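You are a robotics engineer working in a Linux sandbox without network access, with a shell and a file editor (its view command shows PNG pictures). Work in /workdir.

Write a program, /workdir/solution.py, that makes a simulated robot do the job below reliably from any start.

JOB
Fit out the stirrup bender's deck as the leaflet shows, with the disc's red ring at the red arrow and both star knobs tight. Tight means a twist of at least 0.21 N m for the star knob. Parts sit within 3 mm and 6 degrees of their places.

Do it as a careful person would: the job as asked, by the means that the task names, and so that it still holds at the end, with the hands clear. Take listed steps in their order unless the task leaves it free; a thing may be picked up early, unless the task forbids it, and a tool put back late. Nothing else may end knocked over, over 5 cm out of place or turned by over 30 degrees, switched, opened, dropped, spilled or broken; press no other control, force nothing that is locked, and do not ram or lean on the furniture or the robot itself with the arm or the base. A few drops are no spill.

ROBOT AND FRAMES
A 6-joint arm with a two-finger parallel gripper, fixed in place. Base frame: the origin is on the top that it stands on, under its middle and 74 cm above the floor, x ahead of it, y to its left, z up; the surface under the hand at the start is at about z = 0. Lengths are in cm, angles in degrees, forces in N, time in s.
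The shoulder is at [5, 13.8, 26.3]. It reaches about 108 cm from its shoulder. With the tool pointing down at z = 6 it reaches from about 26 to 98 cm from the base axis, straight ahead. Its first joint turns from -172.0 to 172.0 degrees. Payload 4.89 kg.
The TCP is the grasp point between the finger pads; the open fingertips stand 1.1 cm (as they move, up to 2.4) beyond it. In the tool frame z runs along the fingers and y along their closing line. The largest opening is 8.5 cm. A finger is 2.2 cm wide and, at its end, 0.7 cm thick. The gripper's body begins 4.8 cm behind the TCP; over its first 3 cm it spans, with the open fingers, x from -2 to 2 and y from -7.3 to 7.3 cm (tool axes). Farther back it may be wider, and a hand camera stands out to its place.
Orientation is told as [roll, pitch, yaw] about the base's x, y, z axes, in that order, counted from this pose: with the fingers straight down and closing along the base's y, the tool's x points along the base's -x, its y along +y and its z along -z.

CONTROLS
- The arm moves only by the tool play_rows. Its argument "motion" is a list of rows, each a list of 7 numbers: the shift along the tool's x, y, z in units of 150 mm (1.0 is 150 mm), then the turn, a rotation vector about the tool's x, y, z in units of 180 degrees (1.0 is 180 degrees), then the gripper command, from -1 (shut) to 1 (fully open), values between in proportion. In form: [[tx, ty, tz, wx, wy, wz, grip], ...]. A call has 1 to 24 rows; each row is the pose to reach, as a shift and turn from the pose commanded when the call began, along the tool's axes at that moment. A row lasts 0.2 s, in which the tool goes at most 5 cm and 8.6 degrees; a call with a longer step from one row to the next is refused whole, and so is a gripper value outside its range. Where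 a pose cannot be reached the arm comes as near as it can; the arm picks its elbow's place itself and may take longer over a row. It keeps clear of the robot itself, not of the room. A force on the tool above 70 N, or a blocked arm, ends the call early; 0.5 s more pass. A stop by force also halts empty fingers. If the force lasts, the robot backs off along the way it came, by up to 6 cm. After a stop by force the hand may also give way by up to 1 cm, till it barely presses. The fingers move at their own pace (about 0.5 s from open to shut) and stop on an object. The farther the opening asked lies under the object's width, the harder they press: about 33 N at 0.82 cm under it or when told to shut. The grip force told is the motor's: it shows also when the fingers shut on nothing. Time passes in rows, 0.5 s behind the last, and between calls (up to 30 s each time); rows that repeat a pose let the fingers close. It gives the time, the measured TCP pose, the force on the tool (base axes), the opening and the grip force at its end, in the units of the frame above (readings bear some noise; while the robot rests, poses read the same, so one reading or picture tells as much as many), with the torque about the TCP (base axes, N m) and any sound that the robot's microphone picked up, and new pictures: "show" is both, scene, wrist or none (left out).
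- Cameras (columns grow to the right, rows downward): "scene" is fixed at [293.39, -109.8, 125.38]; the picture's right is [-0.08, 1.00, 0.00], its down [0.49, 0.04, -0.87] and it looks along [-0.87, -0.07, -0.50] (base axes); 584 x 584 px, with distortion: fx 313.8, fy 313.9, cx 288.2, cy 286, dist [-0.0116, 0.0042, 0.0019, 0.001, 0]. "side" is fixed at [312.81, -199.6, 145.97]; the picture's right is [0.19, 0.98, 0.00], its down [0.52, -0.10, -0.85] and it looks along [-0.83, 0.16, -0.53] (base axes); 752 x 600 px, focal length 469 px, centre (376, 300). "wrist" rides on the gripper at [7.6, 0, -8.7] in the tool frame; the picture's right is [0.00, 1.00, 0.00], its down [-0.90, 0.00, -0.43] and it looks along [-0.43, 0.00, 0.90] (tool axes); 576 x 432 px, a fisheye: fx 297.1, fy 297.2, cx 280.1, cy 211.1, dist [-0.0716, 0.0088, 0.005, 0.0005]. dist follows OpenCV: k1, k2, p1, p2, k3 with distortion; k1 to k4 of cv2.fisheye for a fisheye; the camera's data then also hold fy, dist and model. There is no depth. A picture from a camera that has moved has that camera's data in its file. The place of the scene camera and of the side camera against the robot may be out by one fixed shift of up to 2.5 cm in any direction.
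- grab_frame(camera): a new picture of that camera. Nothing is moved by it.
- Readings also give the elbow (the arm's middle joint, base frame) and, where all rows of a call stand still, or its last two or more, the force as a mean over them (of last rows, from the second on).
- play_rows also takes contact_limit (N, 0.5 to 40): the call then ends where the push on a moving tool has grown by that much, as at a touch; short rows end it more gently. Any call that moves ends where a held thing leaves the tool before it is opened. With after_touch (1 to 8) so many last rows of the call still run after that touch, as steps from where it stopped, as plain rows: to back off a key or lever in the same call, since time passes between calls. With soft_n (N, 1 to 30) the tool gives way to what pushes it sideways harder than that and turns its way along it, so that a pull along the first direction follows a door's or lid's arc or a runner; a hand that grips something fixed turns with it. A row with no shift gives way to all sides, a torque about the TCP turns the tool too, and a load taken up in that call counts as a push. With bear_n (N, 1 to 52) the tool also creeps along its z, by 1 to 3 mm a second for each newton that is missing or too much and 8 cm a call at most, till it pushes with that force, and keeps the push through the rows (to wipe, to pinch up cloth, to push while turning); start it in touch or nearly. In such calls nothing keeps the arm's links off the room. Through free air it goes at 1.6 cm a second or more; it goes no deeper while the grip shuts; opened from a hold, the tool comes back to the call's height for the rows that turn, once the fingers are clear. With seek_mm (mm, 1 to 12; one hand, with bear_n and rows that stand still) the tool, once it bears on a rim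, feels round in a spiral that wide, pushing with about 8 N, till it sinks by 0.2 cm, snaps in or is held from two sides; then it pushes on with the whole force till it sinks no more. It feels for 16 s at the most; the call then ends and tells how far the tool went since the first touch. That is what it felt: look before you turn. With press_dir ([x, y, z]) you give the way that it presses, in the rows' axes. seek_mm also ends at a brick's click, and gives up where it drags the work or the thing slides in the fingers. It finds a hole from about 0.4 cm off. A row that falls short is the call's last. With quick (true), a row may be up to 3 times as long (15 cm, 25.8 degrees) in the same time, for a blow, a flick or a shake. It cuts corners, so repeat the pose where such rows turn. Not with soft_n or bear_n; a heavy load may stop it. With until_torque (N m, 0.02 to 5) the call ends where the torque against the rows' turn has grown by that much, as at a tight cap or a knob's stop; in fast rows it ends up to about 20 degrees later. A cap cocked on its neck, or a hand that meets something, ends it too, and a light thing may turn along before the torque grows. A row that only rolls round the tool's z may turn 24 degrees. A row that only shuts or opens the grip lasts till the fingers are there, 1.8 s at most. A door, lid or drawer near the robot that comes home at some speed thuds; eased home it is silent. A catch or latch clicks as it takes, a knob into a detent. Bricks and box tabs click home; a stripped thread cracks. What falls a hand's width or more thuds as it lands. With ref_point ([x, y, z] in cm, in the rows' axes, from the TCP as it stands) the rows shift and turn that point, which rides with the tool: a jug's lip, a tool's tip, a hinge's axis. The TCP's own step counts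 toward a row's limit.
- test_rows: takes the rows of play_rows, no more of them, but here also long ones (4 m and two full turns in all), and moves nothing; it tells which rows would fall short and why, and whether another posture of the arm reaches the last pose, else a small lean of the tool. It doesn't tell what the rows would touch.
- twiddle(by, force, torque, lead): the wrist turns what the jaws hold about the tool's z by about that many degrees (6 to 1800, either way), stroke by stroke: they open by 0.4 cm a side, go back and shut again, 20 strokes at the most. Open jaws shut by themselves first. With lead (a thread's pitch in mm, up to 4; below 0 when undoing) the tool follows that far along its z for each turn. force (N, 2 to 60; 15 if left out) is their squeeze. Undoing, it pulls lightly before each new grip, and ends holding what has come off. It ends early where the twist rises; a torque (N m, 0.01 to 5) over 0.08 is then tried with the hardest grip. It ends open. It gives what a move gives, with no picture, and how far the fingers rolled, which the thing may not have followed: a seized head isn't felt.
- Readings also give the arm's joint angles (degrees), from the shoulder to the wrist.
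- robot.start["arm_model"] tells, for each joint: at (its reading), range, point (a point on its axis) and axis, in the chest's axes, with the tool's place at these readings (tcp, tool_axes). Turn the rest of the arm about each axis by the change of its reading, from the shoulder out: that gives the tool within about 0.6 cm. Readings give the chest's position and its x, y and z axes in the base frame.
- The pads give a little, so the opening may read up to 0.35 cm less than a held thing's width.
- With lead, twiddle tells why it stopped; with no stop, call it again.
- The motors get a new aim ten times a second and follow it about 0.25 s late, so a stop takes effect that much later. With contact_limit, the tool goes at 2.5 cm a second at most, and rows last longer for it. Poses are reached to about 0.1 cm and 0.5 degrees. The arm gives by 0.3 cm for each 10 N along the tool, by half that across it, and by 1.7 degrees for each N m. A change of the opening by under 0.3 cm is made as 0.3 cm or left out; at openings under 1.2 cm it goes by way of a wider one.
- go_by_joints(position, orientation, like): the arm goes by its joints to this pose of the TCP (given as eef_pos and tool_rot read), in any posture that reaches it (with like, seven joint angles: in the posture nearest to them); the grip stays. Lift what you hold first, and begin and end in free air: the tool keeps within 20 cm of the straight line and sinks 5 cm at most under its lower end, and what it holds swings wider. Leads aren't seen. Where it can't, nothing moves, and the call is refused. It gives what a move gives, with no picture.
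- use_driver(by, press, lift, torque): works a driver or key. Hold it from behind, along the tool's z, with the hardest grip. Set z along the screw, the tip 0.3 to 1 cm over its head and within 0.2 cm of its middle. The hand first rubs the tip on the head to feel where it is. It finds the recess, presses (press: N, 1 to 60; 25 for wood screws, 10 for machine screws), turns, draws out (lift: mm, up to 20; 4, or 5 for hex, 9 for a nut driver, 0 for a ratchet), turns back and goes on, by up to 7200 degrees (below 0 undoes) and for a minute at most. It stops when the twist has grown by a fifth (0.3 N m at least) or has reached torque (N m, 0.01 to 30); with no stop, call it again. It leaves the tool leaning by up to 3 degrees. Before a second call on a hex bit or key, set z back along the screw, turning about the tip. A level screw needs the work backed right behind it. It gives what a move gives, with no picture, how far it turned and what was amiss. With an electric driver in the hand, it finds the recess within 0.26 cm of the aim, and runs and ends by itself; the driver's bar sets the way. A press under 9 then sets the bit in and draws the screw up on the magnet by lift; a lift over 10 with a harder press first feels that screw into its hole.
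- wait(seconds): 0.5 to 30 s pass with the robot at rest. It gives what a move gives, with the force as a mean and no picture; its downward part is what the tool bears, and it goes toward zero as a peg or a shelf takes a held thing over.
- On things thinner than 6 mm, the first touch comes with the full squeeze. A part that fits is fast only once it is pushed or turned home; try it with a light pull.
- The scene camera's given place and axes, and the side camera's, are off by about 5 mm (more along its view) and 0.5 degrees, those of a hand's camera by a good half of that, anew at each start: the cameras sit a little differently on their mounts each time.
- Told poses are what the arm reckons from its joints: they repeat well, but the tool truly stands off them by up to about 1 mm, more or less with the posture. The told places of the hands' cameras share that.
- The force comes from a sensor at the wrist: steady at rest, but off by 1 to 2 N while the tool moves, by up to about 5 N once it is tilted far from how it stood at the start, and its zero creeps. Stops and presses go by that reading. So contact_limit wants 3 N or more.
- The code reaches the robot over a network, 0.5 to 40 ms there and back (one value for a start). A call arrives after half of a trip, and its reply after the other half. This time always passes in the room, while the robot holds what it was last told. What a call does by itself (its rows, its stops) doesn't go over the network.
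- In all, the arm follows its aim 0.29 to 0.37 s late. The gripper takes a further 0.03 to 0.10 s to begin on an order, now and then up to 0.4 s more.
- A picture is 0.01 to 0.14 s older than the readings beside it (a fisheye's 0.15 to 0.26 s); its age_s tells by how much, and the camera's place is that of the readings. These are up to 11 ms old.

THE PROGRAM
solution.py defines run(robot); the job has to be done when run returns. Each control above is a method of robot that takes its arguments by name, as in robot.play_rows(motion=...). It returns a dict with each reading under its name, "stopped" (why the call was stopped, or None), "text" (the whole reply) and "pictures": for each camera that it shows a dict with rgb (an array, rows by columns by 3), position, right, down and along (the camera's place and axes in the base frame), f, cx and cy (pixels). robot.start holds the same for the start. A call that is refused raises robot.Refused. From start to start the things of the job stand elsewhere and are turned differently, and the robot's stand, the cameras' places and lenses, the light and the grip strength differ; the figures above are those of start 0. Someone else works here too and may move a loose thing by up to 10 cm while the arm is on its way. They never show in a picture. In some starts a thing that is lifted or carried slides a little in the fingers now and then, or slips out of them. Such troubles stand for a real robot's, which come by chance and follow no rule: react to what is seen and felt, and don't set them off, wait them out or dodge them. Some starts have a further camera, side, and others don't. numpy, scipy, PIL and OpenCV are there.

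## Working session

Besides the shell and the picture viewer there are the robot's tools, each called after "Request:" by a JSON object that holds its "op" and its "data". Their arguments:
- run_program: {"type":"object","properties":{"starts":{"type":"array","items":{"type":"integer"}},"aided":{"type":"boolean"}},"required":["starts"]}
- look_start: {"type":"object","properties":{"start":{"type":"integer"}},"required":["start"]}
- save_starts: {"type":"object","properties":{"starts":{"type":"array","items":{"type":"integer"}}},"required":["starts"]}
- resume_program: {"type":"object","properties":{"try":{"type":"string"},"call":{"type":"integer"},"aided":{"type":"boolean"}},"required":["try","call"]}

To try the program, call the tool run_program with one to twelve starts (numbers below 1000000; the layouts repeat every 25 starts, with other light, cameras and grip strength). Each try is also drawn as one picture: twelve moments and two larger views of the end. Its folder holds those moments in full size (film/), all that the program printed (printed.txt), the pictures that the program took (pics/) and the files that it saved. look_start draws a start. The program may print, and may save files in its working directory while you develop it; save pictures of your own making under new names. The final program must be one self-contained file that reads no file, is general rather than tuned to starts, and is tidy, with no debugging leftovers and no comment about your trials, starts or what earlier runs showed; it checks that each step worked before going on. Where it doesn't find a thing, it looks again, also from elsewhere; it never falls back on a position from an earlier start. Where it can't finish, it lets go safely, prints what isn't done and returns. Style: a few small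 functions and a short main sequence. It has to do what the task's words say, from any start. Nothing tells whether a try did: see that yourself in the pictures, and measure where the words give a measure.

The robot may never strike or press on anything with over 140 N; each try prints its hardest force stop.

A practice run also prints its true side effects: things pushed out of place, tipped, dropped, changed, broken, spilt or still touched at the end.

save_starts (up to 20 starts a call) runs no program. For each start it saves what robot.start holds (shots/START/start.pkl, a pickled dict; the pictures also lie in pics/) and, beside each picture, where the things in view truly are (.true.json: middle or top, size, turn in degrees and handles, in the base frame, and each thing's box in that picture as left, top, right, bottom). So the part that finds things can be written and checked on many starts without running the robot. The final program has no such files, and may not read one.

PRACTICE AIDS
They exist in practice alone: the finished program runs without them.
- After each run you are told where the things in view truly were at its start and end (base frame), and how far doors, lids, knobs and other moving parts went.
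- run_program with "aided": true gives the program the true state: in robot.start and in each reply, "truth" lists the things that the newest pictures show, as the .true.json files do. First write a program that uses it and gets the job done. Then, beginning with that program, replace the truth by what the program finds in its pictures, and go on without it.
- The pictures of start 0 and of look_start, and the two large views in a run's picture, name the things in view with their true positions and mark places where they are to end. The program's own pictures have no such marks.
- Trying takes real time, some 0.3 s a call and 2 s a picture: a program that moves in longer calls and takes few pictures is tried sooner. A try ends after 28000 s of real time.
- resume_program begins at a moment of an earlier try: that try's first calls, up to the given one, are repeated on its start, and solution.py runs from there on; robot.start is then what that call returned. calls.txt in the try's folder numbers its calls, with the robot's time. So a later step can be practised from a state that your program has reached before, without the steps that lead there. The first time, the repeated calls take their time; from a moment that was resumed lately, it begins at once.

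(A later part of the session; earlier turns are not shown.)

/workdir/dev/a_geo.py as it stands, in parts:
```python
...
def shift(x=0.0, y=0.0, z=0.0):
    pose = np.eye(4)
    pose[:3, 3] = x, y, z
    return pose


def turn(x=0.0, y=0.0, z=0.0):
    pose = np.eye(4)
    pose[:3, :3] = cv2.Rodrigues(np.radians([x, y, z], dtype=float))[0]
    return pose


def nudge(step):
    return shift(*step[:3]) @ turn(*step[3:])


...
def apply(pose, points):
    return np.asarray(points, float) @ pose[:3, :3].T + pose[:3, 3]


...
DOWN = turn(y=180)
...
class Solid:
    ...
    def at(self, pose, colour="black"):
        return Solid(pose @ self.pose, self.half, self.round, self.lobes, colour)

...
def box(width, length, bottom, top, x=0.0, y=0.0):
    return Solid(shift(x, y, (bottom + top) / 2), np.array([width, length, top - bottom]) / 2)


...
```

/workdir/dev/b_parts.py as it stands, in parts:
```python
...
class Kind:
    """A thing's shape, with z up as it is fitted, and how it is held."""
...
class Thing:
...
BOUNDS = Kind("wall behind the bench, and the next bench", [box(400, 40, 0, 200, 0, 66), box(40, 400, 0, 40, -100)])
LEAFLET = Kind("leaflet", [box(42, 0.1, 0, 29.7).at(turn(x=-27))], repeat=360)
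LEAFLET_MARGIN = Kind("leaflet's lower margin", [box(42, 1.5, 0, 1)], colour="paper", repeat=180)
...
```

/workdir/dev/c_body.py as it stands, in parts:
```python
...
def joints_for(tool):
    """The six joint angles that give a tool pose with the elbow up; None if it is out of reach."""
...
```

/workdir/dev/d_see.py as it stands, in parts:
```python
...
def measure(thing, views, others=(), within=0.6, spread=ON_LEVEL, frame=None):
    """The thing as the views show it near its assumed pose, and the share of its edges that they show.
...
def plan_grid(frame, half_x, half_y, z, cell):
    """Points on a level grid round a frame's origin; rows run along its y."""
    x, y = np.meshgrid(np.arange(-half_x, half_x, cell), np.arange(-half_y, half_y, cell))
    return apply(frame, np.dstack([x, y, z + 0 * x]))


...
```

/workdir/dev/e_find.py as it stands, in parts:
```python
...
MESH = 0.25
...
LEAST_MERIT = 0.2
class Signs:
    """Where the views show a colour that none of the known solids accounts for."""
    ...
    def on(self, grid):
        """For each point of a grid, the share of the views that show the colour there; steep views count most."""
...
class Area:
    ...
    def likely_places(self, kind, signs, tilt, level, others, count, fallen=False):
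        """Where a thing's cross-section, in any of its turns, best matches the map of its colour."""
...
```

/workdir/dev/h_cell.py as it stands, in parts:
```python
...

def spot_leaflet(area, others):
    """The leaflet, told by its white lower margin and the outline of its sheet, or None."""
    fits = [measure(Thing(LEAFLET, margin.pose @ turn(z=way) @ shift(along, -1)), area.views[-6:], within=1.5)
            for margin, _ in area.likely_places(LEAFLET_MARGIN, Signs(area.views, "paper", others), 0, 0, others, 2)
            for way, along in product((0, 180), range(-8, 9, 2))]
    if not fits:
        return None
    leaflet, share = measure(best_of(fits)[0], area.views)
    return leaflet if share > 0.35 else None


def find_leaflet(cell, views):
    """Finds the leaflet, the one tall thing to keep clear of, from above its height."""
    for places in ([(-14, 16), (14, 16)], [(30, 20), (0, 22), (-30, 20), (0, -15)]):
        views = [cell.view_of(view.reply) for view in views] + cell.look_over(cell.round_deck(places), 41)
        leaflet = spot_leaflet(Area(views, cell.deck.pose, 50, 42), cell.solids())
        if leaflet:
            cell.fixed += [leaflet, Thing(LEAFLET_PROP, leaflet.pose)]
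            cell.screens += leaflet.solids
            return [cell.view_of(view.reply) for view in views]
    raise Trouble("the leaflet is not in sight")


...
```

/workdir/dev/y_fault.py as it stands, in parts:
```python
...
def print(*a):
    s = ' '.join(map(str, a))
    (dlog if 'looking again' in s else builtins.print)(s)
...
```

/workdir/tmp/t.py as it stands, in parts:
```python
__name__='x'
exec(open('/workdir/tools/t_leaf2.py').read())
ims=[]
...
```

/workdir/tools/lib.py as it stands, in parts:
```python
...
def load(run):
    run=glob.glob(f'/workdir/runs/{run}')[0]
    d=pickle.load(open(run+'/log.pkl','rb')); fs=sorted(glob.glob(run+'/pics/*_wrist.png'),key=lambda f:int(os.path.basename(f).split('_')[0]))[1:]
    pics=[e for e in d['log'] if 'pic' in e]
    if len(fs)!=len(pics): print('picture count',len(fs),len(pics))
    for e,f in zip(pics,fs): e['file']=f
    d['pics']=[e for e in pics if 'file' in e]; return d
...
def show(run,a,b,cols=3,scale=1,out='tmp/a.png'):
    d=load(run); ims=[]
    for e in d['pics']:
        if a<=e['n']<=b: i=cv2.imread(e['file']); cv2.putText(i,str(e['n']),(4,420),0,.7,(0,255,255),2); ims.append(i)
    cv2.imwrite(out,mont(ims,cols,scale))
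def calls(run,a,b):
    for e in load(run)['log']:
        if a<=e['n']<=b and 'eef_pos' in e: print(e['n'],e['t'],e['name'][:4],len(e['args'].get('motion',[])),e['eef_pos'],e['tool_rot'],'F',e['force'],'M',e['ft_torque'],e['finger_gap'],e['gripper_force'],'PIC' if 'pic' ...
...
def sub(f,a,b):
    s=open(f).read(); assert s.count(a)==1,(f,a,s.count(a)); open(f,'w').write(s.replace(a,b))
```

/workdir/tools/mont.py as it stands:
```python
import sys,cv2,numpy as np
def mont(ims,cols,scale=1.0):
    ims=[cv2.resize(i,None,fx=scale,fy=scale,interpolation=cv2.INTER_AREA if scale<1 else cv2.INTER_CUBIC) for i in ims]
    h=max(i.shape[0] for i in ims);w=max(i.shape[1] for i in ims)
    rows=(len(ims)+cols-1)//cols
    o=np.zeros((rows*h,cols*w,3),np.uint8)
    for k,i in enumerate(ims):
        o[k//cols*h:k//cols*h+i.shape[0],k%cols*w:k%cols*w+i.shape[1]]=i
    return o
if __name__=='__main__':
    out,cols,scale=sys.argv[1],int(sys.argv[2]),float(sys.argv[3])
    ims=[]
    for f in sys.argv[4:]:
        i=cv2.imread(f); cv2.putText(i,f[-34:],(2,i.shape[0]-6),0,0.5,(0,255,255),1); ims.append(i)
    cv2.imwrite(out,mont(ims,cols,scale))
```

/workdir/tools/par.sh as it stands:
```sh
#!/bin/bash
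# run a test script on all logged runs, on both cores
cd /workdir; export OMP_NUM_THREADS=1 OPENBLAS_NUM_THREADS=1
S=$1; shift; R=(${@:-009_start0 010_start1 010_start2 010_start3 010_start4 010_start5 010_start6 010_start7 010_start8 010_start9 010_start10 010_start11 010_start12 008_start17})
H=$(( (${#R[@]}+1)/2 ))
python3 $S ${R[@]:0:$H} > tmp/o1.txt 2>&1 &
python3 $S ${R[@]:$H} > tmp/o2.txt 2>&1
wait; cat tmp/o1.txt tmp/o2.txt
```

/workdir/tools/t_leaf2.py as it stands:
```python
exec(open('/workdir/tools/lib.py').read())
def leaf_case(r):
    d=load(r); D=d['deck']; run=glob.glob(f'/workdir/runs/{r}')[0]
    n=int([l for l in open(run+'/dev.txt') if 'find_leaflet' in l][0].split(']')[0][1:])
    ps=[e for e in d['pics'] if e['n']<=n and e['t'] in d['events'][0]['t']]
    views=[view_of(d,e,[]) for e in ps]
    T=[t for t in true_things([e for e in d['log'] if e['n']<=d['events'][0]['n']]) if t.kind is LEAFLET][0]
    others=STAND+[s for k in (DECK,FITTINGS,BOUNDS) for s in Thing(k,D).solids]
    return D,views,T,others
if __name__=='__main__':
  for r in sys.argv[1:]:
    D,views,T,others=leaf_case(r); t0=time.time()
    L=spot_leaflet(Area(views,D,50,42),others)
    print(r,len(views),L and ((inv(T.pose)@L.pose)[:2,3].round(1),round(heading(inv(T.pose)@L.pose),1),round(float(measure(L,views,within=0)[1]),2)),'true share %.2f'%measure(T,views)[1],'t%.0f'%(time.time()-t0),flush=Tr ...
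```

View /workdir/tmp/a.png

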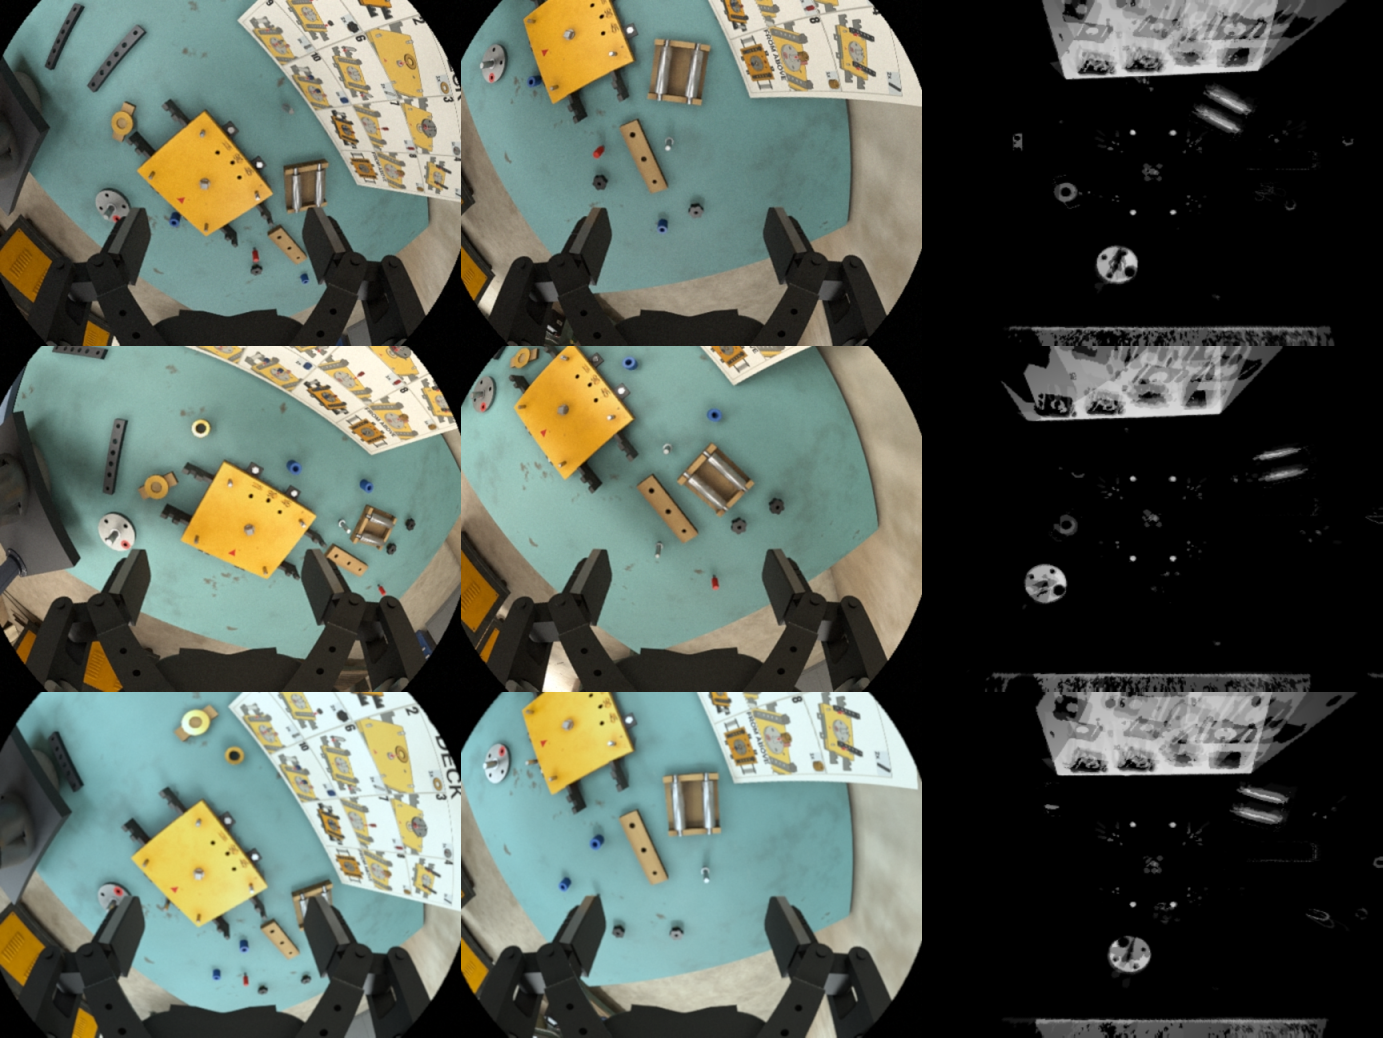

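```bash
cd /workdir && cat > tmp/e.py <<'EOF'
exec(open('/workdir/tools/lib.py').read())
f='dev/h_cell.py'
s=open(f).read()
a=s.index('def spot_leaflet'); b=s.index('def find_leaflet')
s=s[:a]+'''def spot_leaflet(area, others):
    """The leaflet, told by its white lower margin, by where the paper ends and by its outline; or None."""
    signs, fits, across = Signs(area.views, "paper", others), [], abs(np.arange(-24, 24, MESH))
    ends = np.sign(21 - across) * (across > 18) / (6 / MESH)
    for (margin, _), way in product(area.likely_places(LEAFLET_MARGIN, signs, 0, 0, others, 2), (0, 180)):
        foot = margin.pose @ turn(z=way) @ shift(y=-0.8)
        paper = signs.on(plan_grid(foot @ turn(x=90 - LEAFLET_SLANT) @ shift(y=6), 48, 6, 0, MESH)).mean(0)
        match = np.correlate(paper, ends, "valid")
        guess = Thing(LEAFLET, foot @ shift(match.argmax() * MESH - 24))
        fits.append((*measure(measure(guess, area.views, within=1.2)[0], area.views), max(0.0, match.max())))
    return max(fits, key=merit)[0] if fits and max(map(merit, fits)) > LEAST_MERIT else None


'''+s[b:]
open(f,'w').write(s)
sub('dev/b_parts.py','''LEAFLET = Kind("leaflet", [box(42, 0.1, 0, 29.7).at(turn(x=-27))], repeat=360)''','''LEAFLET_SLANT = 27
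LEAFLET = Kind("leaflet", [box(42, 0.1, 0, 29.7).at(turn(x=-LEAFLET_SLANT))], repeat=360)''')
sub('tools/t_leaf2.py',"if __name__=='__main__':","""_m=merit; SEEN=set()
def merit(f): SEEN.add((round(float(_m(f)),2),round(float(f[2]),2))); return _m(f)
if __name__=='__main__':""")
sub('tools/t_leaf2.py',",flush=True)",",sorted(SEEN)[::-1],flush=True); SEEN.clear()")
EOF
python3 tmp/e.py; tools/par.sh tools/t_leaf2.py $(ls runs | grep -E '^01[134]_' | while read r; do [ -f runs/$r/log.pkl ] && echo $r; done) | sed 's/np.float64//g; s/array//g'
```

```text
011_start17 10 (([-0.3,  0.3]), (-0.9), 0.5) true share 0.48 t1 [(0.38, 0.61), (0.17, 0.29)]
011_start2 10 (([-0.1,  0.3]), (-0.5), 0.47) true share 0.47 t1 [(0.36, 0.57), (0.35, 0.55), (0.25, 0.37), (0.19, 0.36)]
011_start20 10 (([-0.2,  0.3]), (-0.9), 0.45) true share 0.43 t1 [(0.3, 0.42), (0.29, 0.42), (0.13, 0.21)]
011_start8 10 (([0. , 0.3]), (0.5), 0.5) true share 0.50 t1 [(0.33, 0.41), (0.32, 0.41), (0.16, 0.27)]
013_start13 10 (([-0.2,  0.3]), (-0.5), 0.44) true share 0.41 t1 [(0.31, 0.54), (0.19, 0.33), (0.19, 0.31)]
013_start14 10 (([0.1, 0.4]), (0.4), 0.51) true share 0.50 t1 [(0.32, 0.38), (0.31, 0.37), (0.15, 0.25), (0.15, 0.2)]
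013_start15 10 (([-0.3,  0.3]), (-0.9), 0.46) true share 0.48 t1 [(0.34, 0.53), (0.17, 0.33), (0.16, 0.27)]
013_start16 14 (([-0.1,  0.1]), (0.1), 0.56) true share 0.56 t1 [(0.44, 0.63), (0.43, 0.61), (0.19, 0.34), (0.19, 0.32)]
013_start18 10 (([-0.2,  0.3]), (0.2), 0.36) true share 0.35 t1 [(0.27, 0.59), (0.26, 0.59), (0.16, 0.29), (0.15, 0.29)]
013_start19 10 (([-0.2,  0.2]), (-0.9), 0.52) true share 0.50 t1 [(0.39, 0.58), (0.38, 0.58), (0.15, 0.33)]
013_start21 10 (([-0.2,  0.3]), (-0.6), 0.52) true share 0.51 t1 [(0.38, 0.54), (0.38, 0.53), (0.16, 0.3), (0.14, 0.22)]
013_start22 10 (([0.3, 0.5]), (0.9), 0.56) true share 0.53 t1 [(0.4, 0.54), (0.21, 0.3)]
013_start24 10 (([0. , 0.4]), (0.5), 0.57) true share 0.53 t1 [(0.41, 0.56), (0.39, 0.54), (0.12, 0.27), (0.12, 0.23)]
013_start5 10 (([0.2, 0.4]), (0.8), 0.57) true share 0.54 t1 [(0.35, 0.38), (0.34, 0.4), (0.11, 0.25), (0.1, 0.16)]
014_start12 10 (([-0.1,  0.3]), (-0.2), 0.5) true share 0.51 t1 [(0.37, 0.54), (0.37, 0.53), (0.2, 0.35), (0.18, 0.34)]
014_start13 10 (([-0.1,  0.4]), (-0.2), 0.53) true share 0.39 t1 [(0.32, 0.55), (0.32, 0.54), (0.18, 0.33), (0.18, 0.31)]
014_start14 10 (([0. , 0.3]), (0.3), 0.55) true share 0.50 t1 [(0.33, 0.38), (0.32, 0.37), (0.18, 0.25), (0.16, 0.2)]
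014_start15 10 (([-0.3,  0.3]), (-0.8), 0.4) true share 0.47 t1 [(0.34, 0.54), (0.34, 0.53), (0.18, 0.32), (0.17, 0.28)]
014_start16 10 (([-0.1,  0.3]), (-0.1), 0.56) true share 0.54 t1 [(0.42, 0.6), (0.42, 0.58), (0.2, 0.35), (0.19, 0.37)]
014_start17 10 (([-0.3,  0.3]), (-0.9), 0.49) true share 0.48 t1 [(0.38, 0.61), (0.13, 0.29)]
014_start18 10 (([-0.2,  0.3]), (-0.1), 0.37) true share 0.37 t1 [(0.29, 0.59), (0.18, 0.3)]
014_start19 10 (([-0.2,  0.2]), (-0.6), 0.5) true share 0.49 t1 [(0.38, 0.58), (0.17, 0.34)]
014_start21 10 (([-0.2,  0.3]), (-0.5), 0.53) true share 0.52 t1 [(0.38, 0.53), (0.37, 0.53), (0.15, 0.3), (0.12, 0.21)]
014_start22 10 (([0.2, 0.5]), (0.9), 0.56) true share 0.55 t1 [(0.4, 0.54), (0.22, 0.3)]
014_start23 10 (([0. , 0.3]), (-0.1), 0.53) true share 0.51 t1 [(0.41, 0.61), (0.19, 0.31)]
014_start7 10 (([0. , 0.1]), (0.1), 0.6) true share 0.58 t1 [(0.44, 0.55), (0.43, 0.54), (0.15, 0.28)]
```

```bash
cd /workdir && awk '/fill centre sleeve/{f=1} f' runs/014_start22/dev.txt | grep -v plan_move | cut -c1-150 | head -100
```

```text
[384] fill centre sleeve -> 34s
[389] locate collar pin@[-60.29 3.22 2.3 ]t0 RAISED the collar pin is no longer where it was
[389] free_hand -> 0s
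[404] find collar pin True -> None 6s
[435] find collar pin True -> None 17s
[465] find collar pin True -> None 15s
[465] survey -> 88s
[465] search_near collar pin@[-60.29 3.22 2.3 ]t0 -> 104s
[468] locate collar pin@[16.58 5.64 2.3 ]t0 -> collar pin@[16.6 5.6 2.3]t0 true-est [-0.05 0.08 0.1 ] tilt 0 7s
[480] check_hold -> collar pin@[16.56 5.6 10.32]t0 true-est [-0.04 0.04 0.08] tilt 0 2s
[480] pick_up collar pin@[16.6 5.6 2.3]t0 grasp(l0 w0.9 c0) -> 11s
[483] check_hold -> collar pin@[-0.03 -3.3 9.98]t0 true-est [-0.06 0.05 0.02] tilt 0 1s
[486] lower 1.20 -> collar pin@[-0. -3.28 5.82]t0 9s
[486] insert 1.20 -> collar pin@[-0. -3.28 5.82]t0 9s
[490] is_seated collar pin@[-0. -3.3 5.8]t0 -> True 0s
[490] fill collar pin -> 139s
[521] find collar pin True -> collar pin@[ 2.77 13.71 0.68]t94 true-est [-0.16 0.25 0.02] tilt 94 14s
[521] survey -> 36s
[524] locate collar pin@[ 2.77 13.71 0.68]t94 -> collar pin@[ 2.77 13.71 0.68]t94 true-est [-0.17 0.26 0.02] tilt 94 8s
[524] plan_aside collar pin@[ 2.77 13.71 0.68]t94 -> grasp(l4 w0.9 c7) 1s
[533] pick_up collar pin@[ 2.77 13.71 0.68]t94 grasp(l4 w0.9 c7) RAISED the fingers missed the collar pin
[536] free_hand -> 2s
[552] find collar pin True -> collar pin@[18.32 25.62 5.17]t94 true-est [-12.06 15.81 -4.48] tilt 94 8s
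[552] search_near collar pin@[ 2.77 13.71 0.68]t94 -> 20s
[555] locate collar pin@[18.32 25.62 5.17]t94 RAISED the collar pin is no longer where it was
[555] free_hand -> 0s
[570] find collar pin True -> collar pin@[ 2.77 13.75 0.67]t94 true-est [-0.21 0.25 0.02] tilt 94 7s
[570] search_near collar pin@[18.32 25.62 5.17]t94 -> 19s
[573] locate collar pin@[ 2.77 13.75 0.67]t94 -> collar pin@[ 2.82 13.66 0.67]t94 true-est [-0.12 0.3 0.02] tilt 94 5s
[573] plan_aside collar pin@[ 2.82 13.66 0.67]t94 -> grasp(l4 w0.9 c7) 1s
[585] check_hold -> collar pin@[ 2.49 13.96 8.68]t94 true-est [-0.02 0.08 0.02] tilt 94 1s
[585] pick_up collar pin@[ 2.82 13.66 0.67]t94 grasp(l4 w0.9 c7) -> 13s
[588] check_hold -> collar pin@[-37.72 22.76 7.75]t94 true-est [-0.04 -0.03 -0.05] tilt 94 2s
[591] lower -> collar pin@[-37.69 22.81 0.66]t94 9s
[598] locate collar pin@[-37.72 22.79 0.68]t94 -> collar pin@[-37.64 23.09 0.68]t94 true-est [-0.37 0.05 0.02] tilt 94 2s
[598] plan_aside collar pin@[-37.64 23.09 0.68]t94 -> grasp(l49 w0.9 c11) 0s
[609] pick_up collar pin@[-37.64 23.09 0.68]t94 grasp(l49 w0.9 c11) RAISED stopped in row 5: the held thing left the tool; the commanded pose is now t
[612] free_hand -> 2s
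[628] find collar pin True -> None 7s
[658] find collar pin True -> collar pin@[-35.17 22.95 0.68]t94 true-est [-26.23 -35.08 5.22] tilt 0 12s
[658] survey -> 39s
[658] search_near collar pin@[-34.26 22.75 5.08]t94 -> 58s
[661] locate collar pin@[-35.17 22.95 0.68]t94 -> collar pin@[-35.16 22.97 0.68]t94 true-est [-0.35 0.03 0.02] tilt 94 7s
[661] plan_aside collar pin@[-35.16 22.97 0.68]t94 -> grasp(l44 w0.9 c11) 0s
[673] check_hold -> collar pin@[-28.79 22.45 8.75]t94 true-est [-0.03 0.09 -0.06] tilt 94 1s
[673] pick_up collar pin@[-35.16 22.97 0.68]t94 grasp(l44 w0.9 c11) -> 13s
[676] check_hold -> collar pin@[-42. 22.95 9.29]t0 true-est [-0.03 -0.01 0.01] tilt 0 1s
[679] lower -> collar pin@[-42. 22.98 2.37]t0 10s
[686] locate collar pin@[-42. 23. 2.3]t0 -> collar pin@[-41.95 23.09 2.3 ]t0 true-est [-0.07 0.04 0.1 ] tilt 0 4s
[698] check_hold -> collar pin@[-41.92 23.04 10.31]t0 true-est [-0.12 0.06 0.09] tilt 0 1s
[698] pick_up collar pin@[-41.95 23.09 2.3 ]t0 grasp(l0 w0.9 c0) -> 11s
[701] check_hold -> collar pin@[-7.58 -3.3 10.08]t0 true-est [0.04 0.19 0.02] tilt 0 1s
[704] lower 1.20 -> collar pin@[-7.56 -3.32 5.82]t0 10s
[704] insert 1.20 -> collar pin@[-7.56 -3.32 5.82]t0 10s
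[708] is_seated collar pin@[-7.6 -3.3 5.8]t0 -> True 0s
[708] fill collar pin -> 263s
[713] locate pin roller@[48.93 7.35 1.27]t0 -> pin roller@[48.89 7.35 1.27]t0 true-est [0.02 0.07 0.02] tilt 0 4s
[725] pick_up pin roller@[48.89 7.35 1.27]t0 grasp(l20 w2.2 c0) RAISED stopped in row 6: the held thing left the tool; the commanded pose is now the m
[728] free_hand -> 2s
[745] find pin roller True -> pin roller@[49.07 3.71 1.07]t90 true-est [-0.04 0.05 0.02] tilt 90 3s
[745] search_near pin roller@[47. 6.86 8.14]t0 -> 15s
[748] locate pin roller@[49.07 3.71 1.07]t90 -> pin roller@[49.07 3.69 1.08]t90 true-est [-0.02 0.05 0.02] tilt 90 3s
[748] plan_aside pin roller@[49.07 3.69 1.08]t90 -> grasp(l47 w2.2 c9) 1s
[760] check_hold -> pin roller@[44.67 9.13 9.12]t90 true-est [ 0.14 -0.15 -0.02] tilt 90 1s
[760] pick_up pin roller@[49.07 3.69 1.08]t90 grasp(l47 w2.2 c9) -> 15s
[760] lower RAISED there is no free way
[768] free_hand -> 13s
[784] find pin roller True -> pin roller@[41.69 12.28 1.08]t90 true-est [-0.02 0.07 0.02] tilt 90 3s
[784] search_near pin roller@[41.47 12.17 1.1 ]t90 -> 14s
[787] locate pin roller@[41.69 12.28 1.08]t90 -> pin roller@[41.68 12.27 1.08]t90 true-est [-0. 0.07 0.02] tilt 90 3s
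[787] plan_aside pin roller@[41.68 12.27 1.08]t90 -> grasp(l47 w2.2 c9) 1s
[799] check_hold -> pin roller@[42.82 5.4 9.18]t90 true-est [ 0.17 -0.2 0.02] tilt 90 1s
[799] pick_up pin roller@[41.68 12.27 1.08]t90 grasp(l47 w2.2 c9) -> 14s
[799] lower RAISED there is no free way
[807] free_hand -> 13s
[823] find pin roller True -> pin roller@[43.84 0.37 1.08]t90 true-est [0. 0.12 0.02] tilt 90 3s
[823] search_near pin roller@[43.47 0.17 1.06]t90 -> 13s
[826] locate pin roller@[43.84 0.37 1.08]t90 -> pin roller@[43.83 0.34 1.08]t90 true-est [0.03 0.11 0.02] tilt 90 3s
[826] plan_aside pin roller@[43.83 0.34 1.08]t90 -> grasp(l50 w2.2 c4) 1s
[839] check_hold -> pin roller@[40.73 7.43 9.15]t90 true-est [ 0.04 0.01 -0.05] tilt 90 1s
[839] pick_up pin roller@[43.83 0.34 1.08]t90 grasp(l50 w2.2 c4) -> 17s
[839] lower RAISED there is no free way
[848] free_hand -> 15s
[864] find pin roller True -> pin roller@[45.59 0.23 1.08]t90 true-est [-0.06 0.06 0.02] tilt 90 2s
[864] search_near pin roller@[45.56 0.18 1.06]t90 -> 13s
[867] locate pin roller@[45.59 0.23 1.08]t90 -> pin roller@[45.58 0.22 1.08]t90 true-est [-0.05 0.05 0.02] tilt 90 2s
[867] plan_aside pin roller@[45.58 0.22 1.08]t90 -> grasp(l50 w2.2 c4) 1s
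[879] check_hold -> pin roller@[42.51 7.3 9.07]t90 true-est [-0.04 0.09 0.02] tilt 90 1s
[879] pick_up pin roller@[45.58 0.22 1.08]t90 grasp(l50 w2.2 c4) -> 12s
[879] lower RAISED there is no free way
[888] free_hand -> 14s
[904] find pin roller True -> pin roller@[45.56 0.22 1.07]t90 true-est [-0.05 0.04 0.02] tilt 90 2s
[904] search_near pin roller@[45.53 0.2 1.08]t90 -> 13s
[907] locate pin roller@[45.56 0.22 1.07]t90 -> pin roller@[45.53 0.21 1.07]t90 true-est [-0.05 0. 0.02] tilt 90 2s
[907] plan_aside pin roller@[45.53 0.21 1.07]t90 -> grasp(l50 w2.2 c4) 1s
[919] check_hold -> pin roller@[42.44 7.33 9.01]t90 true-est [-0.06 0.02 -0.01] tilt 90 1s
[919] pick_up pin roller@[45.53 0.21 1.07]t90 grasp(l50 w2.2 c4) -> 12s
[919] lower RAISED there is no free way
[928] free_hand -> 14s
[944] find pin roller True -> pin roller@[45.61 0.2 1.08]t90 true-est [-0.03 0.08 0.02] tilt 90 3s
```

```bash
cd /workdir && awk '/fill collar pin/{f++} f>=2' runs/014_start18/dev.txt | grep -v plan_move | cut -c1-150 | head -40; cat tools/v_event.py
```

```text
[474] fill collar pin -> 29s
[478] locate pin roller@[ 5.39 -13.11 1.27]t0 -> pin roller@[ 5.4 -13.13 1.26]t0 true-est [-0. -0.02 0.03] tilt 0 3s
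[490] check_hold -> pin roller@[ 5.33 -13.14 9.24]t0 true-est [0.05 0.04 0.06] tilt 0 1s
[490] pick_up pin roller@[ 5.4 -13.13 1.26]t0 grasp(l0 w2.2 c0) -> 12s
[492] lower 3.35 RAISED stopped in row 7: the held thing left the tool; the commanded pose is now the measured one
[492] insert 3.35 RAISED stopped in row 7: the held thing left the tool; the commanded pose is now the measured one
[495] free_hand -> 2s
[511] find pin roller True -> None 1s
[541] find pin roller True -> None 4s
[571] find pin roller True -> None 4s
[571] survey -> 61s
[571] search_near pin roller@[ 4.36 -10.56 9.98]t0 -> 72s
[574] locate pin roller@[12.66 9.48 1.27]t0 -> pin roller@[12.66 9.46 1.27]t0 true-est [0.01 0.01 0.04] tilt 0 4s
[586] check_hold -> pin roller@[12.63 9.47 9.26]t0 true-est [ 0.12 -0.02 0.05] tilt 0 2s
[586] pick_up pin roller@[12.66 9.46 1.27]t0 grasp(l0 w2.2 c0) -> 13s
[589] check_hold -> pin roller@[-0.02 -3.27 12.41]t0 true-est [ 0.07 -0.03 0.09] tilt 0 1s
[593] lower 3.35 -> pin roller@[ 0. -3.29 6.04]t0 19s
[593] insert 3.35 -> pin roller@[ 0. -3.29 6.04]t0 19s
[597] is_seated pin roller@[-0. -3.3 6.08]t0 -> True 0s
[597] fill pin roller -> 131s
[628] find pin roller True -> None 3s
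[658] find pin roller True -> None 4s
[658] survey -> 60s
[688] find pin roller True -> None 3s
[718] find pin roller True -> None 3s
[718] survey -> 59s
[718] fill pin roller RAISED the pin roller could not be found
[718] free_hand -> 0s
exec(open('/workdir/tools/lib.py').read())
ims=[]
for a in sys.argv[1:]:
    r,n=a.split(':'); d=load(r); ev=[e for e in d['events'] if e['n']==int(n)][0]; cell,area,T=replay(d,ev); miss=cell.missing()
    X=[x for x in T if KINDS[x['name']] in miss and KINDS[x['name']].width and not any(t.kind is KINDS[x['name']] and norm(x['centre']-centre_of(t))<1.5 for t in cell.loose+cell.fixed)]
    for x in X[:1]:
        k=KINDS[x['name']]; c=np.array(x['centre'],float); print(a,[m.name for m in miss],x['name'],x['centre'],x['tilt'],x['yaw'])
        for v in nearest(area.views,c,3):
            p=v.project(c[None])[0]; h=v.lens['f']*max(max(x['size'])*.8,4)/norm(v.pose[:3,3]-c); s=125/h
            ims.append(cv2.warpAffine(v.lens['rgb'][...,::-1],np.array([[s,0,125-s*p[0]],[0,s,125-s*p[1]]]),(250,250),flags=cv2.INTER_CUBIC))
        m=Signs(area.views,k.colour,cell.solids()).on(plan_grid(shift(*c[:2]),9,9,c[2],.25))
        ims.append(cv2.cvtColor(cv2.resize(np.uint8(m*255),(250,250)),cv2.COLOR_GRAY2BGR)); cv2.putText(ims[-1],a[9:],(2,14),0,.5,(0,255,255),1)
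cv2.imwrite('tmp/a.png',mont(ims,8 if len(ims)>12 else 4,.8 if len(ims)>12 else 1))
```

```bash
cd /workdir && cat > tmp/t.py <<'EOF'
exec(open('/workdir/tools/lib.py').read())
d=load('014_start18'); D=d['deck']
for e in d['pics']:
    if 489<=e['n']<=520: print(e['n'],[(apply(inv(D),t['centre']).round(1),t['tilt']) for t in e['truth'] if t['name']=='pin roller'])
calls('014_start18',490,496)
show('014_start18',489,512,3,.8)
EOF
python3 tmp/t.py | cut -c1-220
```

```text
490 [(array([  5.3, -13.1,   9.3]), 0), (array([12.7,  9.5,  1.3]), 0)]
499 [(array([-22.7, -24.2,   1.1]), 90), (array([12.7,  9.5,  1.3]), 0)]
502 [(array([12.7,  9.5,  1.3]), 0)]
505 [(array([12.7,  9.5,  1.3]), 0)]
508 [(array([-22.7, -24.2,   1.1]), 90), (array([12.7,  9.5,  1.3]), 0)]
511 [(array([12.7,  9.5,  1.3]), 0)]
514 [(array([12.7,  9.5,  1.3]), 0)]
517 [(array([12.7,  9.5,  1.3]), 0)]
520 []
490 1055.1 play 1 [37.95, -17.64, 10.8] [0.0, 0.0, -104.8] F [-0.3, -0.6, -0.4] M [0.13, -0.07, -0.01] 2.16 32.4 PIC 
492 1057.1 play 20 [39.08, -15.12, 11.54] [-0.1, -0.2, -72.0] F [-0.1, -0.3, 0.8] M [0.07, -0.05, 0.01] 0.0 29.3  ['stopped in row 7: the held thing left the tool; the commanded pose is now the measured one']
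493 1058.4 play 2 [39.08, -15.1, 11.53] [-0.1, -0.2, -72.0] F [-0.2, -0.5, 0.6] M [0.09, -0.06, 0.01] 1.08 0.1  
494 1059.5 play 2 [39.06, -15.09, 13.05] [-0.1, -0.2, -72.0] F [-0.2, -0.6, 0.3] M [0.12, -0.07, -0.02] 1.08 0.1  
495 1061.2 play 5 [39.04, -15.07, 17.05] [-0.1, -0.2, -72.0] F [-0.4, -0.5, 0.3] M [0.08, -0.1, -0.03] 1.08 0.1  
496 1062.7 play 2 [39.04, -15.08, 17.05] [-0.1, -0.2, -72.0] F [-0.1, -0.3, 0.6] M [0.06, -0.04, -0.04] 8.52 0.0  
```

View /workdir/tmp/a.png

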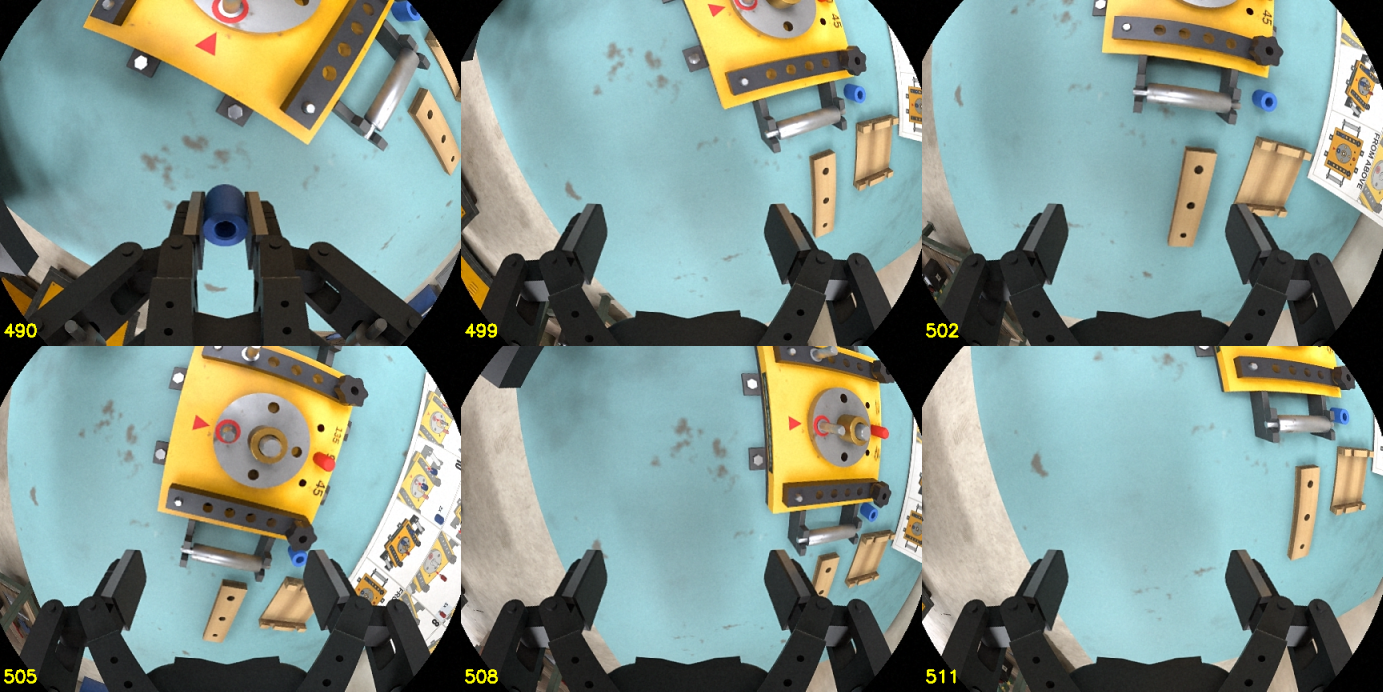

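```bash
cd /workdir && cat > tmp/t.py <<'EOF'
exec(open('/workdir/tools/lib.py').read())
calls('014_start22',526,534)
calls('014_start22',757,764)
d=load('014_start22')
for e in d['log']:
    if 760<=e['n']<=764 and e['name']=='test_rows': print(e['n'],e['text'][:300])
    if 'limit at' in e['text']: print('FORCE',e['n']); calls('014_start22',e['n']-4,e['n'])
show('014_start22',523,531,2,1)
EOF
python3 tmp/t.py | cut -c1-200; grep -B8 -A8 "does not go in" runs/014_start14/dev.txt | cut -c1-150;  grep -B4 -A8 "met something" runs/014_start23/dev.txt | cut -c1-150; grep -B3 -A22 "passed its limit" runs/014_start22/dev.txt | grep -v plan_move| cut -c1-150
```

```text
526 1107.7 play 14 [39.84, -47.05, 10.51] [-0.1, -4.0, 9.5] F [0.0, -0.5, 0.5] M [0.07, 0.07, 0.02] 8.52 0.1  
527 1109.2 play 2 [39.84, -47.06, 10.51] [-0.1, -4.0, 9.5] F [0.0, -1.0, 0.6] M [0.13, 0.06, 0.02] 2.08 0.1  
528 1111.6 play 9 [40.1, -47.04, 6.57] [-0.1, -4.0, 9.5] F [0.0, -0.3, 0.2] M [0.01, 0.08, 0.01] 2.08 0.0  
529 1112.4 play 1 [40.1, -47.03, 6.58] [-0.1, -4.0, 9.5] F [-0.1, -0.7, -0.1] M [0.08, 0.04, 0.01] 2.08 0.0 PIC 
530 1115.2 play 11 [40.74, -46.74, 2.54] [-0.1, -4.0, 6.9] F [0.0, -0.4, 0.7] M [0.03, 0.06, 0.02] 2.08 0.0  
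531 1116.7 play 2 [40.74, -46.73, 2.54] [-0.1, -4.0, 6.9] F [-0.2, -0.8, 0.6] M [0.09, 0.04, 0.02] 1.44 18.1  
532 1117.7 play 2 [40.74, -46.73, 2.54] [-0.1, -4.0, 6.9] F [-0.4, -0.4, 0.7] M [0.03, 0.0, 0.03] 1.44 18.0  
533 1118.7 play 2 [40.74, -46.73, 2.54] [-0.1, -4.0, 6.9] F [-0.1, -0.3, 0.8] M [0.01, 0.05, 0.01] 1.44 18.4  
534 1119.9 play 2 [40.74, -46.73, 2.54] [-0.1, -4.0, 6.9] F [-0.2, -0.6, 0.5] M [0.06, 0.05, 0.02] 2.56 0.1  
757 1457.4 play 2 [32.04, -92.48, 3.03] [20.9, -43.0, -170.4] F [-0.3, 1.7, 0.9] M [-0.13, -0.14, 0.22] 2.21 24.0  
758 1458.9 play 4 [32.11, -92.4, 4.55] [20.9, -43.0, -170.4] F [-0.6, 1.5, -0.2] M [-0.13, -0.16, 0.21] 2.21 24.2  
759 1461.6 play 10 [37.52, -88.07, 11.06] [20.5, -43.3, -170.1] F [-0.4, 1.2, 0.3] M [-0.07, -0.2, 0.18] 2.21 23.4  
760 1462.4 play 1 [37.51, -88.09, 11.05] [20.5, -43.3, -170.1] F [-0.9, 1.0, 0.1] M [-0.06, -0.23, 0.2] 2.21 24.2 PIC 
761 1465.7 play 6 [37.52, -88.11, 13.99] [20.5, -43.3, -170.1] F [-0.6, 1.5, 0.0] M [-0.12, -0.18, 0.2] 2.21 24.1  
763 1467.2 play 2 [40.51, -84.85, 13.99] [20.6, -43.3, -170.2] F [-0.7, 0.9, -0.1] M [-0.06, -0.19, 0.18] 2.21 23.9  
764 1471.8 play 20 [40.5, -84.9, 8.08] [20.6, -43.3, -170.1] F [-0.6, 1.1, -0.2] M [-0.06, -0.17, 0.2] 2.21 24.3  
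762 every row is in reach
FORCE 1081
1077 1971.4 play 4 [28.77, -89.23, 3.89] [0.4, 49.9, 22.4] F [-1.1, 2.1, 0.3] M [-0.15, -0.29, 0.25] 2.11 26.1  
1078 1974.2 play 11 [35.97, -86.33, 10.41] [0.4, 50.0, 22.4] F [-1.5, 1.9, 0.3] M [-0.15, -0.34, 0.25] 2.11 25.8  
1079 1975.0 play 1 [35.97, -86.33, 10.39] [0.5, 50.0, 22.4] F [-1.5, 1.9, 0.1] M [-0.16, -0.32, 0.26] 2.11 25.4 PIC 
1081 1978.6 play 20 [60.56, -64.69, 3.1] [-34.2, 14.7, -3.2] F [0.5, -2.8, 7.3] M [0.04, -0.18, 0.09] 2.11 23.3  ['the wrist leant on something, up to 17 N', 'stops so far: 1, the hardest at 75 N', 's
[132] check_hold -> pin bar@[-44.65 17.09 8.71]t0 true-est [-1.66 1.38 -0.01] tilt 0 1s
[132] pick_up pin bar@[-45.78 17.02 0.78]t0 grasp(l10 w2.2 c0) -> 14s
[135] check_hold -> pin bar@[-7.64 -0.09 9.13]t0 true-est [ 1.5 1.59 -0.03] tilt 0 2s
[138] lower 2.40 -> pin bar@[-7.64 -0.04 6.13]t0 12s
[140] check_hold -> pin bar@[-7.63 0.02 4.92]t11 true-est [1.51 1.52 0.48] tilt 12 1s
[144] check_hold -> pin bar@[-7.59 -0.01 9.18]t0 true-est [1.5 1.57 0.02] tilt 1 2s
[147] lower 2.40 -> pin bar@[-7.57 -0.02 5.89]t0 7s
[149] check_hold -> pin bar@[-7.58 -0.13 4.89]t12 true-est [1.48 1.56 0.51] tilt 12 2s
[150] insert 2.40 RAISED the pin bar does not go in
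[158] free_hand -> 17s
[174] find pin bar True -> pin bar@[-10.03 -17.03 0.75]t0 true-est [ 0.06 -0.01 0.04] tilt 0 6s
[174] search_near pin bar@[ -9.97 -19.14 1.83]t12 -> 16s
[177] locate pin bar@[-10.03 -17.03 0.75]t0 -> pin bar@[ -9.99 -17.02 0.75]t0 true-est [0.02 0.01 0.04] tilt 0 4s
[177] plan_move pin bar@[ -9.99 -17.02 0.75]t0 -> grasp(l0 w2.2 c0) 0s
[189] check_hold -> pin bar@[-10.08 -16.99 8.73]t0 true-est [-0.04 0.03 0.07] tilt 0 2s
[189] pick_up pin bar@[ -9.99 -17.02 0.75]t0 grasp(l0 w2.2 c0) -> 16s
[192] check_hold -> pin bar@[-7.6 0.01 9.16]t0 true-est [-0. 0.05 0.04] tilt 0 1s
[232] is_seated star knob@[7.6 6.2 6.15]t0 -> True 0s
[232] fill star knob -> 128s
[236] locate feed roller@[27.59 15.59 1.78]t90 -> feed roller@[27.6 15.62 1.78]t90 true-est [-0.44 -0.05 0.02] tilt 11 3s
[236] plan_move feed roller@[27.6 15.62 1.78]t90 -> grasp(l0 w2.0 c0) 0s
[242] pick_up feed roller@[27.6 15.62 1.78]t90 grasp(l0 w2.0 c0) RAISED the fingers met something on the way to the feed roller
[244] free_hand -> 1s
[260] find feed roller True -> feed roller@[27.59 15.54 1.78]t90 true-est [-0.08 0.1 0.01] tilt 34 6s
[260] search_near feed roller@[27.59 15.59 1.78]t90 -> 17s
[263] locate feed roller@[27.59 15.54 1.78]t90 -> feed roller@[27.57 15.54 1.78]t90 true-est [-0.07 0.08 0.01] tilt 34 4s
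[263] plan_move feed roller@[27.57 15.54 1.78]t90 -> grasp(l0 w2.0 c0) 0s
[275] check_hold -> feed roller@[27.5 15.59 9.73]t90 true-est [-0.05 -0.01 0.06] tilt 34 1s
[275] pick_up feed roller@[27.57 15.54 1.78]t90 grasp(l0 w2.0 c0) -> 10s
[278] check_hold -> feed roller@[-13.68 -0.11 7.9 ]t90 true-est [-0.02 -0. 0. ] tilt 34 1s
[1067] plan_aside pin roller@[45.55 0.18 1.08]t90 -> grasp(l50 w2.2 c4) 1s
[1079] check_hold -> pin roller@[42.67 7.37 9.04]t90 true-est [-0. 0.05 -0.05] tilt 90 1s
[1079] pick_up pin roller@[45.55 0.18 1.08]t90 grasp(l50 w2.2 c4) -> 12s
[1081] lower RAISED stopped in row 15: the force on the tool passed its limit at 75 N (the readings are from after the stop); the commanded pose is no
[1090] free_hand -> 14s
[1107] find pin roller True -> None 1s
[1137] find pin roller True -> pin roller@[56.95 44. 1.07]t90 true-est [-0.12 0.15 0.01] tilt 90 5s
[1137] survey -> 24s
[1137] search_near pin roller@[33.56 29.91 2.88]t63 -> 37s
[1137] locate pin roller@[56.95 44. 1.07]t90 -> pin roller@[56.95 44. 1.07]t90 true-est [-0.12 0.15 0.01] tilt 90 0s
[1137] plan_aside pin roller@[56.95 44. 1.07]t90 -> None 7s
[1137] plan_rake pin roller@[56.95 44. 1.07]t90 1.50 -> None 1s
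[1137] rake_out pin roller@[56.95 44. 1.07]t90 RAISED the fingers cannot get at the pin roller
```

View /workdir/tmp/a.png

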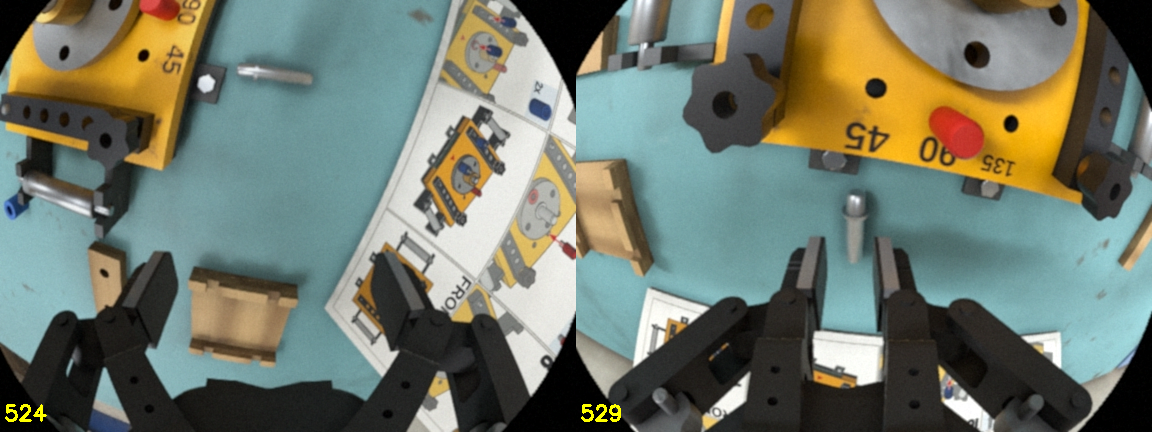

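```bash
cd /workdir && cat > tmp/t.py <<'EOF'
exec(open('/workdir/tools/lib.py').read())
d=load('014_start22'); L={e['n']:e for e in d['log']}
def pose(e):
    r,p,y=e['tool_rot']; return shift(*e['eef_pos'])@turn(z=y)@turn(y=p)@turn(x=r)@DOWN
P=pose(L[1079]); print(L[1079]['joint angles'],joints_for(P))
for r in L[1081]['args']['motion']:
    Q=P@nudge(np.r_[np.array(r[:3])*15,np.array(r[3:6])*180]); print(Q[:3,3].round(1),joints_for(Q).round())
print(L[1081]['text']); print(L[1080]['text'])
print([t for t in L[524]['truth'] if t['name']=='collar pin'])
EOF
python3 tmp/t.py | cut -c1-600; grep -B12 "pick_up pin bar@\[-45.78" runs/014_start14/dev.txt | cut -c1-150; grep "find pin bar" runs/014_start14/dev.txt
```

```text
[-67.6, 85.6, 0.0, 9.6, 94.5, 140.0, -89.5] None
[94] locate bending disc@[-23.04 -15.56 0.55]t0 -> bending disc@[-23.03 -15.56 0.55]t0 true-est [0.02 0.06 0.09] tilt 0 3s
[94] plan_move bending disc@[-23.03 -15.56 0.55]t0 -> grasp(l10 w1.6 c0) 0s
[106] check_hold -> bending disc@[-21.91 -15.51 8.51]t0 true-est [-0.01 0.03 0.13] tilt 0 1s
[106] pick_up bending disc@[-23.03 -15.56 0.55]t0 grasp(l10 w1.6 c0) -> 13s
[109] check_hold -> bending disc@[0.03 0. 7.76]t0 true-est [-0.1 -0.04 0.09] tilt 1 2s
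[112] lower 0.90 -> bending disc@[0. 0.02 4. ]t0 8s
[112] insert 0.90 -> bending disc@[0. 0.02 4. ]t0 8s
[116] is_seated bending disc@[ 0. -0. 3.97]t0 -> True 0s
[116] fill bending disc -> 27s
[120] locate pin bar@[-45.79 16.94 0.78]t0 -> pin bar@[-45.78 17.02 0.78]t0 true-est [-1.72 1.44 0.02] tilt 0 3s
[120] plan_move pin bar@[-45.78 17.02 0.78]t0 -> grasp(l10 w2.2 c0) 0s
[132] check_hold -> pin bar@[-44.65 17.09 8.71]t0 true-est [-1.66 1.38 -0.01] tilt 0 1s
[132] pick_up pin bar@[-45.78 17.02 0.78]t0 grasp(l10 w2.2 c0) -> 14s
[65] find pin bar False -> pin bar@[-28.88 -0.37 0.75]t0 10s
[65] find pin bar False -> pin bar@[-45.79 16.94 0.78]t0 9s
[174] find pin bar True -> pin bar@[-10.03 -17.03 0.75]t0 true-est [ 0.06 -0.01 0.04] tilt 0 6sTraceback (most recent call last):
  File "/workdir/tmp/t.py", line 7, in <module>
    Q=P@nudge(np.r_[np.array(r[:3])*15,np.array(r[3:6])*180]); print(Q[:3,3].round(1),joints_for(Q).round())
                                                                                      ^^^^^^^^^^^^^^^^^^^
AttributeError: 'NoneType' object has no attribute 'round'
```

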